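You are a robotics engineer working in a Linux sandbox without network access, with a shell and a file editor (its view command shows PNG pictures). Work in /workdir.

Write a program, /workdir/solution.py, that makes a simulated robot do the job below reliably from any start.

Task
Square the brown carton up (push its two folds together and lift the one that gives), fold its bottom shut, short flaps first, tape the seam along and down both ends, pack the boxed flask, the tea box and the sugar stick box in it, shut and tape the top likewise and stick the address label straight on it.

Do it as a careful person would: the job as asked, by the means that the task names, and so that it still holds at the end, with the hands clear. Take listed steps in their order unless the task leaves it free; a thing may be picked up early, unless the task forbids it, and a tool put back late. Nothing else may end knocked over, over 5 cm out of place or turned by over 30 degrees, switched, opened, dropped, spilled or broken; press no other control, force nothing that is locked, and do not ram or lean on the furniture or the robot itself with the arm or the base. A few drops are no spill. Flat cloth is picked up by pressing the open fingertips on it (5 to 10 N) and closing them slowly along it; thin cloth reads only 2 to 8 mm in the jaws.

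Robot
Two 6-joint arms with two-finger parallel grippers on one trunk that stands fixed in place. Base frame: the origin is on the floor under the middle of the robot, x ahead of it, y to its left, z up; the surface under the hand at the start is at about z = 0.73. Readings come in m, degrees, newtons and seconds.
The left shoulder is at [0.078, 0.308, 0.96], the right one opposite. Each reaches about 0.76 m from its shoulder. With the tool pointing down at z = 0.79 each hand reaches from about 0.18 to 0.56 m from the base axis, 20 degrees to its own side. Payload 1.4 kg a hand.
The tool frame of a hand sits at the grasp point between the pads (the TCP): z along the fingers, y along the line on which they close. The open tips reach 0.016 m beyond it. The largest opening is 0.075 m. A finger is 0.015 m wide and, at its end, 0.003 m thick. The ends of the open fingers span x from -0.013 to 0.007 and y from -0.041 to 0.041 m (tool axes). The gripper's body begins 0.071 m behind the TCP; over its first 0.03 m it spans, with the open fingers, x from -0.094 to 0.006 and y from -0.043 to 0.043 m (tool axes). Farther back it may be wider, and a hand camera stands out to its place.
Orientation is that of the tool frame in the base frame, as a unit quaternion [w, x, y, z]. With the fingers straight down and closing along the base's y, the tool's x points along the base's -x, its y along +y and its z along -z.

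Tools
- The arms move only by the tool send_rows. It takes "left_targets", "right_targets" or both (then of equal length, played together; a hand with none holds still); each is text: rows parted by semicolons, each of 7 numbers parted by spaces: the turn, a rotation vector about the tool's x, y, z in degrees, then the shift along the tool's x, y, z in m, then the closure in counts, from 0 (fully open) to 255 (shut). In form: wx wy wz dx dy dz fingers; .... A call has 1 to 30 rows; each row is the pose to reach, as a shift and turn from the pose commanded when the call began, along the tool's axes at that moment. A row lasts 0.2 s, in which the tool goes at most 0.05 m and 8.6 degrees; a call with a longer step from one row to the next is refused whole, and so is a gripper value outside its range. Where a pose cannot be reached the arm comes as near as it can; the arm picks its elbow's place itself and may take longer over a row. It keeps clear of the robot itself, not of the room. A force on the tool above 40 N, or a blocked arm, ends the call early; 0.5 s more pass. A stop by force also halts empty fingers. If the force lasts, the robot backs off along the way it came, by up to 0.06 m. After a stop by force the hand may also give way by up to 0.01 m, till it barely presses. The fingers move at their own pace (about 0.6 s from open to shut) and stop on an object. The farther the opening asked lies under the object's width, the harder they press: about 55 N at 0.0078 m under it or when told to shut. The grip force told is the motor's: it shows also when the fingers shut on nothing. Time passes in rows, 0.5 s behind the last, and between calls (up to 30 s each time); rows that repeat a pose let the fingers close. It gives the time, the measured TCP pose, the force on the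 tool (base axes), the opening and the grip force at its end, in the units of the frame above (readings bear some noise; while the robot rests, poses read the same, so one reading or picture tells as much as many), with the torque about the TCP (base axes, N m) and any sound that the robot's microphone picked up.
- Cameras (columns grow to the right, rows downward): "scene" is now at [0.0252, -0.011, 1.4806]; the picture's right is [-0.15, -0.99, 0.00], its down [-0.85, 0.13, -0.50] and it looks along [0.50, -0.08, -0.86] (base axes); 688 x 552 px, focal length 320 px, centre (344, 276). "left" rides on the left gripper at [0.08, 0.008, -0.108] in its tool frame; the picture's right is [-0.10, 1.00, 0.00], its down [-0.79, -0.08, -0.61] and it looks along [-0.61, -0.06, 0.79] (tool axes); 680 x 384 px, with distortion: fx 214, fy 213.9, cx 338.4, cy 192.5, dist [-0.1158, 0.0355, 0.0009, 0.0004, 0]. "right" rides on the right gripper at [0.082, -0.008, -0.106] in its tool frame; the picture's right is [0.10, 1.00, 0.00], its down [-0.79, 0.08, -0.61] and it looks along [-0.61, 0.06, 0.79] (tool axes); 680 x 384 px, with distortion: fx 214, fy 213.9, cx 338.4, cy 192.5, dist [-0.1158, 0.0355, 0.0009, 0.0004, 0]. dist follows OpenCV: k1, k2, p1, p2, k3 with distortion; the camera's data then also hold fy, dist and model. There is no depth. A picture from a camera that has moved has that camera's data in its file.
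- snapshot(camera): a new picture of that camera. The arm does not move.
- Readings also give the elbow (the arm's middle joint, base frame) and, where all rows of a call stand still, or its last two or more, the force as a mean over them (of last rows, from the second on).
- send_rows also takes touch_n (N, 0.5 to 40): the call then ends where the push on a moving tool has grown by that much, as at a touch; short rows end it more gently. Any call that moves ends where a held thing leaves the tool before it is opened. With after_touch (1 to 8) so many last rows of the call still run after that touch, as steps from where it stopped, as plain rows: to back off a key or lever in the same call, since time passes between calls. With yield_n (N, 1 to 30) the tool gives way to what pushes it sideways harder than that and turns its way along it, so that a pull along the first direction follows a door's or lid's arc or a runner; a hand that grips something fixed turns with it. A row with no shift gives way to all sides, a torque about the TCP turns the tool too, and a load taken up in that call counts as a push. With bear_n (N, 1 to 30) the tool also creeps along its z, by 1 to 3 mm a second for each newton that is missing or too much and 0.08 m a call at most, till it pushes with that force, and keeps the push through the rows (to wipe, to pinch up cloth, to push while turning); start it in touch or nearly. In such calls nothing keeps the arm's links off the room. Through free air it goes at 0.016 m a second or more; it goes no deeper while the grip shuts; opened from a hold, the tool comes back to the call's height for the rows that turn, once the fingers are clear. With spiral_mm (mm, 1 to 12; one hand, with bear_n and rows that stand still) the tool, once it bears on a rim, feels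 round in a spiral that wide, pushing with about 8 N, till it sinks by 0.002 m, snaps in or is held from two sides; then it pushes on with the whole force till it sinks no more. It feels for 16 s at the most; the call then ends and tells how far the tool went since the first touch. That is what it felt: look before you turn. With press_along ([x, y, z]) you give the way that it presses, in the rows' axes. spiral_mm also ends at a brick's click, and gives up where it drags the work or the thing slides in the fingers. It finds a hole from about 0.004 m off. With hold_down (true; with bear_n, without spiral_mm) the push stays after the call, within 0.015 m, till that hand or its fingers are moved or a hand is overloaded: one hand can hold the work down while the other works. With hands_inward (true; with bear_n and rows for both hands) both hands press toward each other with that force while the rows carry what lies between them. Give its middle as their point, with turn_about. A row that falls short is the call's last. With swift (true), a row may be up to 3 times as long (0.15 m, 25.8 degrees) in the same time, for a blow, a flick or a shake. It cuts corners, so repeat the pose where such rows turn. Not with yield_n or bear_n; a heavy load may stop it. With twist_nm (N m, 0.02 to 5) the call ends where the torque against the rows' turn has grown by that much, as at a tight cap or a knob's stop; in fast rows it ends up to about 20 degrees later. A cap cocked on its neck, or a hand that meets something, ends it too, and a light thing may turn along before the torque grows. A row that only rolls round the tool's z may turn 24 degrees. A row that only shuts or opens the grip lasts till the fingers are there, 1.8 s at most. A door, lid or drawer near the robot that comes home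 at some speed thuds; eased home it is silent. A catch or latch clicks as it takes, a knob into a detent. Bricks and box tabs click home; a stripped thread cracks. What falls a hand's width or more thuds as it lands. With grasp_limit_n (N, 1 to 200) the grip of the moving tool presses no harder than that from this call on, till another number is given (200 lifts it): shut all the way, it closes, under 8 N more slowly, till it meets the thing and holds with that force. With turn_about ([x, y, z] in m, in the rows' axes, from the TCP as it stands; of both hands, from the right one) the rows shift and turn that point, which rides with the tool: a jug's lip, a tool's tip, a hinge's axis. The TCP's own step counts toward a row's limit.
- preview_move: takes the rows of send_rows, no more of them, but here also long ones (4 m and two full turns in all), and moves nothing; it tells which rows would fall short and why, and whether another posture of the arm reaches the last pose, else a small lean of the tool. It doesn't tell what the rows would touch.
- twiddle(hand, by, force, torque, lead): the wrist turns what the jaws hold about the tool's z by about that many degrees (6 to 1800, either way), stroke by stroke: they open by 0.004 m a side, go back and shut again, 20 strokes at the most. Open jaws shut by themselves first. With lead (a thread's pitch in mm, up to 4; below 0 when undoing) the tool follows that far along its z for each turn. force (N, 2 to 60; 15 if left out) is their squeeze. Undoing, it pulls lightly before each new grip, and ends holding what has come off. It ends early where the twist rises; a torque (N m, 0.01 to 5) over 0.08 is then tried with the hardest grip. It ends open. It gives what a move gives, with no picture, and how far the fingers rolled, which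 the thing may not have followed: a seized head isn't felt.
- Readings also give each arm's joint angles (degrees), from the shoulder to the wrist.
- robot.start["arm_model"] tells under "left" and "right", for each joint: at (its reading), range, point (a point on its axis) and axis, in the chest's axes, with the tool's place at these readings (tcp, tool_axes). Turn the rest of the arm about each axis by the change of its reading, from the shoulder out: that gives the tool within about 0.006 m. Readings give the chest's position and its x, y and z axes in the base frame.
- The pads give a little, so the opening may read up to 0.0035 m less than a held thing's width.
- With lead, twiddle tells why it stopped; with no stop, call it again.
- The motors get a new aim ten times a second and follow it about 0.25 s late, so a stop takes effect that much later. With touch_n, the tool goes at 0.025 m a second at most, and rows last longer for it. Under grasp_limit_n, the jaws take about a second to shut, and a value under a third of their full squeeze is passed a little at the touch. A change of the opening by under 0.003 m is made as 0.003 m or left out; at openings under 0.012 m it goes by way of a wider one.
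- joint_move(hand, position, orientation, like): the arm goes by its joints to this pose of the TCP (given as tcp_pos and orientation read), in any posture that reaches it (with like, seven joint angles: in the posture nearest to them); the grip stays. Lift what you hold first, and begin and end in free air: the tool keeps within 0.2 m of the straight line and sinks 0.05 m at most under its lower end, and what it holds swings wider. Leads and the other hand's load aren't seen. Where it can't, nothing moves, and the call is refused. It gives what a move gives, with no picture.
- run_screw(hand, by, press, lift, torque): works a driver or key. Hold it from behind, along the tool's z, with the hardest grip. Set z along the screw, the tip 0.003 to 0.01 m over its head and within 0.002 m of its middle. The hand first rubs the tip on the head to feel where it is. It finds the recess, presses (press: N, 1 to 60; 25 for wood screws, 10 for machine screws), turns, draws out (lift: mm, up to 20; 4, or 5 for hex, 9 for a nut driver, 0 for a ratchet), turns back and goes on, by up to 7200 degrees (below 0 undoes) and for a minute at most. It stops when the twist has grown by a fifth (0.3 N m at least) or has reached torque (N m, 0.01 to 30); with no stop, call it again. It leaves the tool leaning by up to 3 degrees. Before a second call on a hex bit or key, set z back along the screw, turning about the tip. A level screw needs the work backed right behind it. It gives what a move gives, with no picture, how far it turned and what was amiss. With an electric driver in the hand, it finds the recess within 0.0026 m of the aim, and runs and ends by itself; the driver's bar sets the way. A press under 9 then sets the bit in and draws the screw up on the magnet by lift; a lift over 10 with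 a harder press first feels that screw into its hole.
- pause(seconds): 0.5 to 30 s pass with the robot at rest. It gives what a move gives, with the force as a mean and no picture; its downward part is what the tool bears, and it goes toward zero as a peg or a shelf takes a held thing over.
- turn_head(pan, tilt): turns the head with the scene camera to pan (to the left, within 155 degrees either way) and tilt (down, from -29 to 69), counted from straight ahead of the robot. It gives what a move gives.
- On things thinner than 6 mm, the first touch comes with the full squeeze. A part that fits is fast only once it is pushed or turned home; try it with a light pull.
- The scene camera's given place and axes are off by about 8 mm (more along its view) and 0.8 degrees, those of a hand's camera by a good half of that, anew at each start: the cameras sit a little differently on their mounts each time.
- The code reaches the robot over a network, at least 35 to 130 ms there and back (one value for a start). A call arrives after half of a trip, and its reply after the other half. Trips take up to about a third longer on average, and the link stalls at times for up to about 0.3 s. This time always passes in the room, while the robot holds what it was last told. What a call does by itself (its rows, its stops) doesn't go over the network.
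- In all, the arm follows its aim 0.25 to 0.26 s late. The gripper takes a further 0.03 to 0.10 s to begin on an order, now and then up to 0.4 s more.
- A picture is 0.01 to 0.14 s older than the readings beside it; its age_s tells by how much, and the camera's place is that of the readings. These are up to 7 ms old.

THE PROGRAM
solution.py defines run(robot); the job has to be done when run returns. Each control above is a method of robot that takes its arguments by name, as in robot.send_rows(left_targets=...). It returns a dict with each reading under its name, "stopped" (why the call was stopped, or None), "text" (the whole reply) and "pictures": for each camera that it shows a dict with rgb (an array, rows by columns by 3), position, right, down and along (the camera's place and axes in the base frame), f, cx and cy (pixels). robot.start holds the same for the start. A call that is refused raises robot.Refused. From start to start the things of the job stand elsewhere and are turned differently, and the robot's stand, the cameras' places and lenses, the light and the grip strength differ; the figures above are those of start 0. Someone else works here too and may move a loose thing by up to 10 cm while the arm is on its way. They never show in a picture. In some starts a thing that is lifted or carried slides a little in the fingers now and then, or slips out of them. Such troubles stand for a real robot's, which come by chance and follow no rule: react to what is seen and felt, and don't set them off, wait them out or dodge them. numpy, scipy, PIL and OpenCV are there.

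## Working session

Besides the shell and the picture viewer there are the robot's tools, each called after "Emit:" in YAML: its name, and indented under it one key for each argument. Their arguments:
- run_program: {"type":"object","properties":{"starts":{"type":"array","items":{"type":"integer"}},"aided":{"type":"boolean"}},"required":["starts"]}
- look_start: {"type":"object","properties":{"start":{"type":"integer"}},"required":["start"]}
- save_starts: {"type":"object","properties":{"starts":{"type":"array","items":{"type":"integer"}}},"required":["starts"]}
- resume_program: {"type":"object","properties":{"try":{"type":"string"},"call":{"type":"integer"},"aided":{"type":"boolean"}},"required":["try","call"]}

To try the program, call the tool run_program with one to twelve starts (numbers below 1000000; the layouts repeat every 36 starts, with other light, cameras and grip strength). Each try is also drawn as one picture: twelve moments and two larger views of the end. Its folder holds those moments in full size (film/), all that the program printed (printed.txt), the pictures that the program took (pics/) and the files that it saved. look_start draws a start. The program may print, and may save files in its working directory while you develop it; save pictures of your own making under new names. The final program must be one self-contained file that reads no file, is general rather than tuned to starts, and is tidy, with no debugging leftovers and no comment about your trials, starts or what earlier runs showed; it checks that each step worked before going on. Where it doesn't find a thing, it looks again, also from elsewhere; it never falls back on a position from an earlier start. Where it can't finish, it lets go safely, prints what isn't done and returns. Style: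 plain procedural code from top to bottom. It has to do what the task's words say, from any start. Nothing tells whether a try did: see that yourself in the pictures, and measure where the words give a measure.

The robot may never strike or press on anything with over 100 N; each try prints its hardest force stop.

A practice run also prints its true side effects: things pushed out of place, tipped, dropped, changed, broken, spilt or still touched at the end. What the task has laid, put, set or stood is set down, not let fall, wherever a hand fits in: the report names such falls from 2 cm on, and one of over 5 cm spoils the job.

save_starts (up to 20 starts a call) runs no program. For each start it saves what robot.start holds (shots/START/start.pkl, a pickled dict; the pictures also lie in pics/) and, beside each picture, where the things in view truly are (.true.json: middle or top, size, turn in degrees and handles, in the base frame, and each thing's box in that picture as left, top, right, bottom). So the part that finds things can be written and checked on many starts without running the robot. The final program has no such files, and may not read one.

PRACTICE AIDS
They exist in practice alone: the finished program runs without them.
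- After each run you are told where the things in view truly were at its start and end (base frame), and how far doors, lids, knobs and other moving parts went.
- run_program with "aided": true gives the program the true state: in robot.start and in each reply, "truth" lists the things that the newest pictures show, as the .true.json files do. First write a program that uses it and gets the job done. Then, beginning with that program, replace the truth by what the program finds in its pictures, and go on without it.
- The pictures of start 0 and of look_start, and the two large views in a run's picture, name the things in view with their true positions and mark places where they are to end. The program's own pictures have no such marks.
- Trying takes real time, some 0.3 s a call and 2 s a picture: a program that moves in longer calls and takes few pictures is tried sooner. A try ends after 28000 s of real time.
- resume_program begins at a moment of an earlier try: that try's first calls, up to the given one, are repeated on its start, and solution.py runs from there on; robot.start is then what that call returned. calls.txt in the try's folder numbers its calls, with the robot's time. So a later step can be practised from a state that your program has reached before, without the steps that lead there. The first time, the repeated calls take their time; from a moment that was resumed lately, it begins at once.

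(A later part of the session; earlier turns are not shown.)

```bash
cd /workdir; wc -l src/*.py; ls dev
```

```text
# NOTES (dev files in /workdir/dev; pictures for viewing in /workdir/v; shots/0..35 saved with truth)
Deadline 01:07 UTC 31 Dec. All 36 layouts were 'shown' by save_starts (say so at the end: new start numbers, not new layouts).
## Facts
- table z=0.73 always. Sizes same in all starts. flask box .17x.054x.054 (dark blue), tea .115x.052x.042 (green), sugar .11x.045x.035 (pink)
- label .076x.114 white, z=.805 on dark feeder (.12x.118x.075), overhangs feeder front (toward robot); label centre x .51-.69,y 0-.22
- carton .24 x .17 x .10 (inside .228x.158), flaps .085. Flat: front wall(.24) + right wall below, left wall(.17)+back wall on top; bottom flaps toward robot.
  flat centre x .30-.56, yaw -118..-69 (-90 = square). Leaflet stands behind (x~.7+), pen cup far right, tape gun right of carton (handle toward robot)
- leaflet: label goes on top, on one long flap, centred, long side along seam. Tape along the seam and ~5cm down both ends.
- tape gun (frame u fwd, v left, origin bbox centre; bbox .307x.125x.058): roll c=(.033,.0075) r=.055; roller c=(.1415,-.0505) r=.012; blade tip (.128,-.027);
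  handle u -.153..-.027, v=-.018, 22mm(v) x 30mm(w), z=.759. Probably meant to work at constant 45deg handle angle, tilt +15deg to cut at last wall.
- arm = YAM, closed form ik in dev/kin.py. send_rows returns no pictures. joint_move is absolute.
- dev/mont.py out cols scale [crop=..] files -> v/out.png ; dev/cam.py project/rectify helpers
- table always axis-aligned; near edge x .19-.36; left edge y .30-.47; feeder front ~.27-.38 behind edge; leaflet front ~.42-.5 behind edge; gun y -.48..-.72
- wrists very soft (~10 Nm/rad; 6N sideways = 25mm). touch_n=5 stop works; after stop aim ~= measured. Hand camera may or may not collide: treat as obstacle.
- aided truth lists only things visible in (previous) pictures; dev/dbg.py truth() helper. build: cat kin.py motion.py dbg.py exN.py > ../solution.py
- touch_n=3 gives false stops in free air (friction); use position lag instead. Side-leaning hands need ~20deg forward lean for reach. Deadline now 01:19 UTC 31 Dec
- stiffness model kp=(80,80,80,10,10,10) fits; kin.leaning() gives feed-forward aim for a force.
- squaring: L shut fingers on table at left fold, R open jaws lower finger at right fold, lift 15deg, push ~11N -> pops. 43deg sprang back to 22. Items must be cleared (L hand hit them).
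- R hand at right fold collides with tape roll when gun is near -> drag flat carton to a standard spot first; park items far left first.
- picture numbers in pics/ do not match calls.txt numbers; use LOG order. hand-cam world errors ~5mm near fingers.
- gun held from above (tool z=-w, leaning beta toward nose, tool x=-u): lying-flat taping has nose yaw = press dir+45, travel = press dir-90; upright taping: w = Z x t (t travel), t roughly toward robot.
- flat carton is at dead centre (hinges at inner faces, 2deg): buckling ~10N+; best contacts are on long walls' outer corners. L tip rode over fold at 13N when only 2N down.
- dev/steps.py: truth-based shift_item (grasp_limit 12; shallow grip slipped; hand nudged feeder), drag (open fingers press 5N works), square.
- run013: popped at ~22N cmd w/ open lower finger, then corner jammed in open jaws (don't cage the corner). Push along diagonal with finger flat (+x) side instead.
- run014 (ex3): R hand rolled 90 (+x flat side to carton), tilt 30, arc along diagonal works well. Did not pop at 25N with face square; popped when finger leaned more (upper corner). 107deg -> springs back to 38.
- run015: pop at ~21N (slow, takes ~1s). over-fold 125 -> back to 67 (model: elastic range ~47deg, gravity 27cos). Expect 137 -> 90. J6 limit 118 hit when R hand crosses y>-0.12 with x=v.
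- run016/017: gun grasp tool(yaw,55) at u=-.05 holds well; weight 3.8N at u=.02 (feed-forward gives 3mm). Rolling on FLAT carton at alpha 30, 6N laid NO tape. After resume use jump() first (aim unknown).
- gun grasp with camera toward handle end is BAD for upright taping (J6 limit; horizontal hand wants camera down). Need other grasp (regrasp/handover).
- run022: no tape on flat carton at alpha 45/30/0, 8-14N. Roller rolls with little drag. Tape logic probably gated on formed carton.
pitch range by z (rows) and radial distance of TCP from J1 (cols)
           0.20      0.25      0.30      0.35      0.40      0.45      0.50      0.55      0.60      0.65      0.70
0.75    60..150   46..140   34..130   30..120   24..110   18.. 98   12.. 86    6.. 74    0.. 62  -10.. 50  -22.. 36
0.80    54..146   44..136   30..126   22..116   18..108   14.. 98   10.. 86    4.. 74   -2.. 62  -12.. 50  -30.. 36
0.85    44..138   38..128   28..120   16..112   12..102    8.. 94    4.. 82    0.. 70   -6.. 60  -14.. 48  -36.. 34
0.90    30..128   28..120   20..112    8..104    6.. 98    2.. 88    0.. 78   -6.. 68  -10.. 56  -18.. 44  -30.. 32
0.95    22..112   16..108   12..102    0.. 96   -2.. 90   -4.. 84   -6.. 74  -10.. 62  -14.. 52  -22.. 40  -32.. 28
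1.00    14.. 96    4.. 96    2.. 92  -10.. 88  -10.. 82  -10.. 76  -12.. 68  -16.. 56  -20.. 46  -26.. 36  -38.. 24
1.05     8.. 82   -8.. 82  -10.. 82  -18.. 78  -16.. 74  -18.. 68  -18.. 60  -22.. 50  -26.. 40  -32.. 30  -44.. 18
1.10    -2.. 68  -20.. 70  -22.. 70  -26.. 68  -24.. 66  -24.. 60  -26.. 52  -28.. 42  -32.. 34  -38.. 24  -56.. 12
1.15   -14.. 56  -32.. 60  -36.. 60  -34.. 58  -32.. 56  -30.. 50  -32.. 42  -34.. 34  -38.. 26  -44.. 16  -56..  4
  384 src/1_arm.py
  404 src/2_vision.py
   96 src/3_things.py
  171 src/4_erect.py
  270 src/5_close.py
   61 src/6_pack.py
   86 src/7_label.py
  133 src/8_plan.py
   58 src/9_run.py
 1663 total
S.py
V.py
base.py
build.sh
build2.sh
cam.py
cams.pkl
close.py
coll.py
colours.py
dbg.py
dbg2.py
dry.py
ex1.py
ex10.py
ex11.py
ex12.py
ex13.py
ex14.py
ex15.py
ex16.py
ex17.py
ex18.py
ex19.py
ex2.py
ex20.py
ex21.py
ex22.py
ex23.py
ex24.py
ex25.py
ex26.py
ex27.py
ex28.py
ex29.py
ex3.py
ex30.py
ex31.py
ex32.py
ex33.py
ex34.py
ex35.py
ex36.py
ex37.py
ex38.py
ex39.py
ex4.py
ex40.py
ex41.py
ex42.py
ex5.py
ex6.py
ex7.py
ex8.py
ex9.py
fingers.py
fingers2.py
flaps.py
flip.py
gun.py
gun2.py
handerr.py
handerr2.py
held.py
held2.py
held3.py
held4.py
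hold.py
hold2.py
kin.py
label.py
layouts.pkl
layouts.py
lookat.py
mock.py
mont.py
motion.py
motion2.py
pack.py
plate.py
scan.py
starterr.py
steps.py
steps2.py
steps3.py
steps4.py
steps5.py
steps6.py
t.py
t1.py
t2.py
tape.py
truecam.py
vis.py
```

```bash
cd /workdir; cat src/1_arm.py
```

```text
"""Sets up a flat carton, tapes its bottom, packs three boxes, tapes its top and labels it.

Lengths are in metres, angles in degrees, forces in newtons, all in the robot's base frame unless said otherwise.
"""
import cv2
import numpy as np
from scipy.ndimage import map_coordinates
from scipy.spatial.transform import Rotation

X, Y, Z = np.eye(3)
TABLE = 0.73
HANDS = ("left", "right")
SIDE = {"left": 1.0, "right": -1.0}

STATE = {}   # the robot, its last reply and what has been learnt about the cameras and the table
ARMS = {}    # for each hand: its calibration, the way it was last sent to and what it holds
THINGS = {}  # for each thing on the table: the middle of its footprint, its yaw and its size


class Trouble(Exception):
    """A step did not work."""


def check(worked, complaint):
    if not worked:
        raise Trouble(complaint)


# ---------------------------------------------------------------- geometry

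def cos(degrees):
    return np.cos(np.radians(degrees))


def sin(degrees):
    return np.sin(np.radians(degrees))


def heading(degrees):
    return np.array([cos(degrees), sin(degrees), 0.0])


def wrap(degrees, period=360):
    return (degrees + period / 2) % period - period / 2


def turn(axis, degrees):
    x, y, z = axis
    cross = np.array([[0, -z, y], [z, 0, -x], [-y, x, 0]])
    angle = np.radians(degrees)[..., None, None]
    return np.eye(3) + np.sin(angle) * cross + (1 - np.cos(angle)) * (cross @ cross)


def rotvec(axes):
    return Rotation.from_matrix(axes).as_rotvec(degrees=True)


def tool(yaw, pitch, roll=0.0):
    """Axes of a tool that points along `yaw`, `pitch` below the level, with its camera underneath."""
    return turn(Z, yaw) @ turn(Y, pitch - 90) @ np.diag([-1.0, 1, -1]) @ turn(Z, roll)


def on_table(x, y):
    return np.array([x, y, TABLE])


def block(centre, size):
    return np.array([[x, y, z] for x in (-0.5, 0.5) for y in (-0.5, 0.5) for z in (-0.5, 0.5)]) * size + centre


def posed(parts, x, y, yaw):
    axes = turn(Z, yaw)
    return [on_table(x, y) + part @ axes.T for part in parts]


def blend(one, other, part):
    """The place, a middle and a yaw, part of the way from one to another."""
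    return one[0] + (other[0] - one[0]) * part, one[1] + (other[1] - one[1]) * part


def apart(one, other):
    """How far two places differ, with a degree counted as two millimetres."""
    return np.hypot(np.linalg.norm((one[0] - other[0])[:2]), 0.002 * wrap(one[1] - other[1], 180))


def gap(one, other):
    """The gap between the footprints of two things; negative where they overlap."""
    sides = [turn(Z, yaw)[:2, :2] for _, yaw, _ in (one, other)]
    normals = np.hstack(sides).T
    extent = sum(np.abs(normals @ axes) @ np.asarray(thing[2][:2]) / 2 for axes, thing in zip(sides, (one, other)))
    return (np.abs(normals @ (one[0] - other[0])[:2]) - extent).max()


# ---------------------------------------------------------------- the arms

LIMITS = np.array([[-148, 173], [-88, 118], [2, 175], [-88, 88], [2, 178], [-118, 118]], float)
STIFFNESS = np.array([80.0, 80, 80, 10, 10, 10])
TIP = np.array([0, 0, 0.016])
WIDE = 0.075
HAND_BALLS = np.array([[-0.003, 0, 0.006, 0.011], [-0.01, 0, -0.018, 0.02], [-0.02, 0, -0.042, 0.03], [-0.058, 0, -0.052, 0.028],
                       [-0.015, 0.025, -0.08, 0.026], [-0.015, -0.025, -0.08, 0.026], [-0.072, 0.025, -0.08, 0.026],
                       [-0.072, -0.025, -0.08, 0.026], [-0.044, 0, -0.12, 0.038], [-0.044, 0, -0.165, 0.04],
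                       [0.08, 0, -0.108, 0.022], [0.035, 0, -0.11, 0.015]])
TRUNK = [(on_table(0.04, 0), 0, (0.24, 0.86, 0.15)), (on_table(0, 0), 0, (0.14, 0.14, 0.8))]


def root(hand):
    return np.array([0.06, 0.3 * SIDE[hand], 0.96]) + ARMS[hand]["shift"]


def forward(hand, q):
    """Shoulder, elbow, wrist, wrist centre and TCP at these joint angles, and the tool's axes."""
    s, q = -SIDE[hand], np.transpose(q)
    r1 = turn(Z, s * q[0])
    r2 = r1 @ turn(Y, q[1])
    r3 = r2 @ turn(Y, q[2] - 90)
    r4 = r3 @ turn(Y, q[3] - 90)
    r6 = r4 @ turn(X, -s * (q[4] - 90)) @ turn(Z, -s * q[5])
    links = [r1 @ [0.02, 0, 0], r2 @ [0, 0, 0.264], r3 @ [0.245, 0, 0.06], r4 @ [0, 0, -0.074], r6 @ [-0.044, 0, -0.1663]]
    return root(hand) + np.cumsum(links, axis=0), r6 @ np.diag([-1.0, 1, -1])


def inverse(hand, p, R):
    """Joint angles for this pose, and how many degrees (or millimetres of stretch) are left to the arm's limits."""
    s = -SIDE[hand]
    wrist = p - R @ [0.044, 0, 0.1663] - root(hand)
    yaw = np.degrees(np.arctan2(wrist[1], wrist[0]))
    local = turn(Z, -yaw) @ R @ np.diag([-1.0, 1, -1])
    pitch = wrap(np.degrees(np.arctan2(local[2, 2], -local[0, 2])) - 90) + 90
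    side = np.degrees(np.arcsin(np.clip(-local[1, 2], -1, 1)))
    a = np.hypot(wrist[0], wrist[1]) - 0.02 - 0.074 * cos(pitch)
    b = wrist[2] + 0.074 * sin(pitch)
    d, upper, lower = np.hypot(a, b), 0.264, np.hypot(0.245, 0.06)
    q2 = 90 - np.degrees(np.arctan2(b, a) + np.arccos(np.clip((upper ** 2 + d ** 2 - lower ** 2) / (2 * upper * d), -1, 1)))
    q3 = np.degrees(np.arccos(np.clip((d ** 2 - upper ** 2 - lower ** 2) / (2 * upper * lower), -1, 1)) + np.arctan2(0.06, 0.245))
    roll = (turn(Y, pitch - 90) @ turn(X, side)).T @ local
    q = np.array([s * yaw, q2, q3, pitch - q2 - q3 + 90, 90 - s * side, -s * np.degrees(np.arctan2(roll[1, 0], roll[0, 0]))])
    return q, min(spare(hand, q), (upper + lower - d) * 1000)


def spare(hand, q):
    read = q - ARMS[hand]["offset"]
    return min((read - LIMITS[:, 0]).min(), (LIMITS[:, 1] - read).min())


def wind_up(hand, q, wrench):
    """How far the soft joints give while the hand exerts this force and torque."""
    if not wrench.any():
        return np.zeros(6)
    points, R = forward(hand, q)
    s = -SIDE[hand]
    across = turn(Z, s * q[0]) @ Y
    ahead = turn(Z, s * q[0]) @ turn(Y, q[1] + q[2] + q[3] - 180) @ X
    axes = np.array([s * Z, across, across, across, -s * ahead, s * R[:, 2]])
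    levers = points[4] - np.vstack([root(hand), points[[0, 1, 2, 3, 3]]])
    return np.degrees((np.cross(axes, levers) @ wrench[:3] + axes @ wrench[3:]) / STIFFNESS)


def way(p, R, width=None, push=(0, 0, 0), at=None, twist=(0, 0, 0)):
    """A true pose of the TCP, the opening, and what the hand exerts there: `push` at the point `at`, and `twist`."""
    p, push = np.array(p, float), np.array(push, float)
    return p, R, width, np.r_[push, twist + np.cross(np.zeros(3) if at is None else at - p, push)]


def read_pose(hand):
    w, x, y, z = STATE["last"][hand + "_orientation"]
    return np.array(STATE["last"][hand + "_tcp_pos"]), Rotation.from_quat([x, y, z, w]).as_matrix()


def joints(hand):
    p, R = read_pose(hand)
    return inverse(hand, p + ARMS[hand]["shift"], R)[0] + ARMS[hand]["offset"]


def pose(hand):
    points, R = forward(hand, joints(hand))
    return points[4], R


def point_of(hand, spot):
    p, R = pose(hand)
    return p + R @ spot


def lag(hand):
    """How far the TCP is from where it was sent."""
    return pose(hand)[0] - ARMS[hand]["way"][0]


def skew(hand):
    """By how much the tool is turned from where it was sent."""
    return np.linalg.norm(rotvec(pose(hand)[1] @ ARMS[hand]["way"][1].T))


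def opening(hand):
    return STATE["last"][hand + "_opening"]


def command(hand, p, R, wrench):
    """The pose to send so that the soft arm truly stands at (p, R) while it exerts the wrench."""
    q = inverse(hand, p, R)[0]
    points, axes = forward(hand, q - ARMS[hand]["offset"] + ARMS[hand]["trim"] + wind_up(hand, q, wrench))
    return points[4] - ARMS[hand]["shift"], axes


def trim(*hands):
    """From now on, aims further by what the joints lag behind."""
    for hand in hands:
        behind = inverse(hand, *ARMS[hand]["way"][:2])[0] - joints(hand)
        ARMS[hand]["trim"] = np.clip(ARMS[hand]["trim"] + behind, -3, 3)


def untrim(*hands):
    for hand in hands:
        ARMS[hand]["trim"] = np.zeros(6)


def follow(paths, speed=0.2, spin=40.0, **options):
    """Plays a list of ways for each of the given hands, together."""
    rows = {hand: [] for hand in paths}
    aims = {hand: ARMS[hand]["aim"] for hand in paths}
    ways = {hand: ARMS[hand]["way"] for hand in paths}
    for k in range(max(len(path) for path in paths.values())):
        legs = {}
        for hand, path in paths.items():
            p, R, width, wrench = path[min(k, len(path) - 1)]
            ways[hand] = (p, R, ways[hand][2] if width is None else width, wrench)
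            (p0, R0), (p1, R1) = aims[hand], command(hand, p, R, wrench)
            legs[hand], aims[hand] = (p0, R0, p1 - p0, rotvec(R0.T @ R1)), (p1, R1)
        seconds = max(max(np.linalg.norm(shift) / speed, np.linalg.norm(swing) / spin) for _, _, shift, swing in legs.values())
        count = max(1, int(np.ceil(seconds / 0.2 - 1e-6)))
        for hand, (p0, R0, shift, swing) in legs.items():
            closure = round(np.clip(255 * (1 - ways[hand][2] / WIDE), 0, 255))
            for part in np.arange(1, count + 1) / count:
                rows[hand].append((p0 + shift * part, R0 @ Rotation.from_rotvec(swing * part, degrees=True).as_matrix(), closure))
    for hand in paths:
        ARMS[hand]["way"] = ways[hand]
    total = len(rows[hand])
    for chunk in np.array_split(np.arange(total), np.ceil(total / 30)):
        texts = {}
        for hand in paths:
            p0, R0 = ARMS[hand]["aim"]
            texts[hand + "_targets"] = "; ".join("%.3f %.3f %.3f %.5f %.5f %.5f %d" % (*rotvec(R0.T @ R), *(R0.T @ (p - p0)), closure)
                                                 for p, R, closure in (rows[hand][i] for i in chunk))
            ARMS[hand]["aim"] = rows[hand][chunk[-1]][:2]
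        STATE["last"] = STATE["robot"].send_rows(**texts, **options)
        if STATE["last"]["stopped"]:
            resume_after_stop(paths)
            raise Trouble(STATE["last"]["stopped"])


def resume_after_stop(moving):
    """A stop leaves both hands limp where they stand."""
    for hand in HANDS:
        ARMS[hand]["aim"] = read_pose(hand)
        if hand in moving:
            ARMS[hand]["way"] = way(*pose(hand), ARMS[hand]["way"][2])
            untrim(hand)


def move(hand, *path, **options):
    follow({hand: path}, **options)


def both(*makers, **options):
    follow({hand: [make(hand) for make in makers] for hand in HANDS}, **options)


def set_grip(hand, width, **options):
    p, R, _, wrench = ARMS[hand]["way"]
    move(hand, (p, R, width, wrench), **options)


def body(hand, q, width, held):
    """Middles and radii of balls that cover the forearm, the hand and what it holds."""
    (_, elbow, wrist, centre, tcp), R = forward(hand, q)
    ahead = np.cross(centre - wrist, turn(Z, -SIDE[hand] * np.transpose(q)[0]) @ Y)
    spread = np.array([0, width / 2, 0, 0])
    balls = np.vstack([HAND_BALLS[:3] + spread, HAND_BALLS[:3] - spread, HAND_BALLS[3:], *held])
    arm = [np.linspace(elbow, wrist, 6, axis=-2), np.linspace(centre, centre + 0.6 * ahead, 2, axis=-2)]
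    middles = np.concatenate(arm + [tcp[..., None, :] + balls[:, :3] @ np.swapaxes(R, -1, -2)], axis=-2)
    return middles, np.r_[np.full(8, 0.042), balls[:, 3]]


def present_body(hand):
    return body(hand, joints(hand), opening(hand), ARMS[hand]["held"])


def room(middles, radii, things):
    """How far balls keep from the trunk and from the things."""
    gaps = []
    for centre, yaw, size in TRUNK + list(things):
        d = np.abs((middles - centre) @ turn(Z, yaw)) - np.multiply(size, (0.5, 0.5, 1))
        gaps.append(np.linalg.norm(np.maximum(d, 0), axis=-1) + np.minimum(d.max(-1), 0))
    return (np.min(gaps, axis=0) - radii).min(-1)


def obstacles(*but):
    """The things, with the sloping leaflet as three steps."""
    things = [thing for name, thing in THINGS.items() if name not in but + ("leaflet",)]
    if "leaflet" in THINGS:
        centre, yaw, (depth, width, height) = THINGS["leaflet"]
        things += [(centre, yaw, (depth * (1 - k / 3), width, height * (k + 1) / 3)) for k in range(3)]
    return things


def route(hand, start, end):
    """Joint angles to pass so that the arm keeps clear of the table, the things and the other arm."""
    others, sizes = present_body("left" if hand == "right" else "right")
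    things, ends = obstacles(), np.array([start, end])

    def clearance(q):
        middles, radii = body(hand, q, ARMS[hand]["way"][2], ARMS[hand]["held"])
        between = (np.linalg.norm(middles[..., None, :] - others, axis=-1) - sizes).min(-1) - 0.01
        return np.minimum(room(middles, radii, things), (np.minimum(between, middles[..., 2] - TABLE) - radii).min(-1))

    tight = clearance(ends)

    def free(a, b):
        q = np.linspace(a, b, int(np.abs(b - a).max() / 2.5) + 2)
        need = np.minimum((tight + 0.001 * np.abs(q[:, None] - ends).max(-1)).min(-1), 0.03) - 0.003
        return (clearance(q) >= need).all()

    chance = np.random.default_rng(0)
    trees = [[[start]], [[end]]]
    for k in range(2000):
        ours, theirs = trees[k % 2], trees[1 - k % 2]
        target = np.clip(ends[k % 2] + chance.normal(size=6) * chance.uniform(10, 50), LIMITS[:, 0] + [8, 8, 25, 8, 8, 8], LIMITS[:, 1] - 8)
        path = min(ours, key=lambda branch: np.linalg.norm(branch[-1] - target))
        if k > 0:
            step = path[-1] + (target - path[-1]) * min(1, 30 / np.linalg.norm(target - path[-1]))
            if not free(path[-1], step):
                continue
            path = path + [step]
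            ours.append(path)
        other = min(theirs, key=lambda branch: np.linalg.norm(branch[-1] - path[-1]))
        if free(path[-1], other[-1]):
            path = other + path[::-1] if k % 2 else path + other[::-1]
            short = []
            while len(path) > 1:
                path = path[next(i for i in range(len(path) - 1, 0, -1) if i == 1 or free(path[0], path[i])):]
                short.append(path[0])
            return short
    raise Trouble("the %s arm finds no free way" % hand)


def travel(hand, goal):
    """Takes a hand through free air to a way."""
    p, R, width, wrench = ARMS[hand]["way"]
    if goal[2] is not None:
        width = goal[2]
        ARMS[hand]["way"] = p, R, width, wrench
    q = [inverse(hand, p, R)[0]]
    for via in route(hand, q[0], inverse(hand, *goal[:2])[0]):
        q += list(np.linspace(q[-1], via, int(np.abs(via - q[-1]).max() * 2) + 2)[1:])
    points, axes = forward(hand, np.array(q))
    steps = np.maximum(np.linalg.norm(np.diff(points[4], axis=0), axis=1) / 0.036,
                       np.linalg.norm(rotvec(np.swapaxes(axes[:-1], 1, 2) @ axes[1:]), axis=1) / 7.2)
    rows = np.flatnonzero(np.diff(np.floor(np.cumsum(steps)))) + 1
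    untrim(hand)
    move(hand, *[(points[4][i], axes[i], width, wrench) for i in rows], goal, speed=0.23, spin=42)


def rest(*hands):
    """Takes hands aside, out of the scene camera's view of the table."""
    for hand in hands:
        goal = way([0.2, 0.56 * SIDE[hand], 1.02], tool(45 * SIDE[hand], 70), WIDE)
        if np.linalg.norm(pose(hand)[0] - goal[0]) > 0.03:
            travel(hand, goal)


def ease(hand, ways, things, held=()):
    """How well ways suit the arm's reach and the room between the things: 1 is ample, below 0 they don't fit."""
    worst = 1.0
    for p, R, width, wrench in ways:
        q, margin = inverse(hand, p, R)
        if margin < 0:
            return margin / 10
        middles, radii = body(hand, q, width, held)
        camera = (p + R @ HAND_BALLS[10, :3])[2] - HAND_BALLS[10, 3] - TABLE
        worst = min(worst, margin / 10, spare(hand, q + wind_up(hand, q, wrench)) / 10, min(room(middles, radii, things), camera) / 0.02)
    return worst
```

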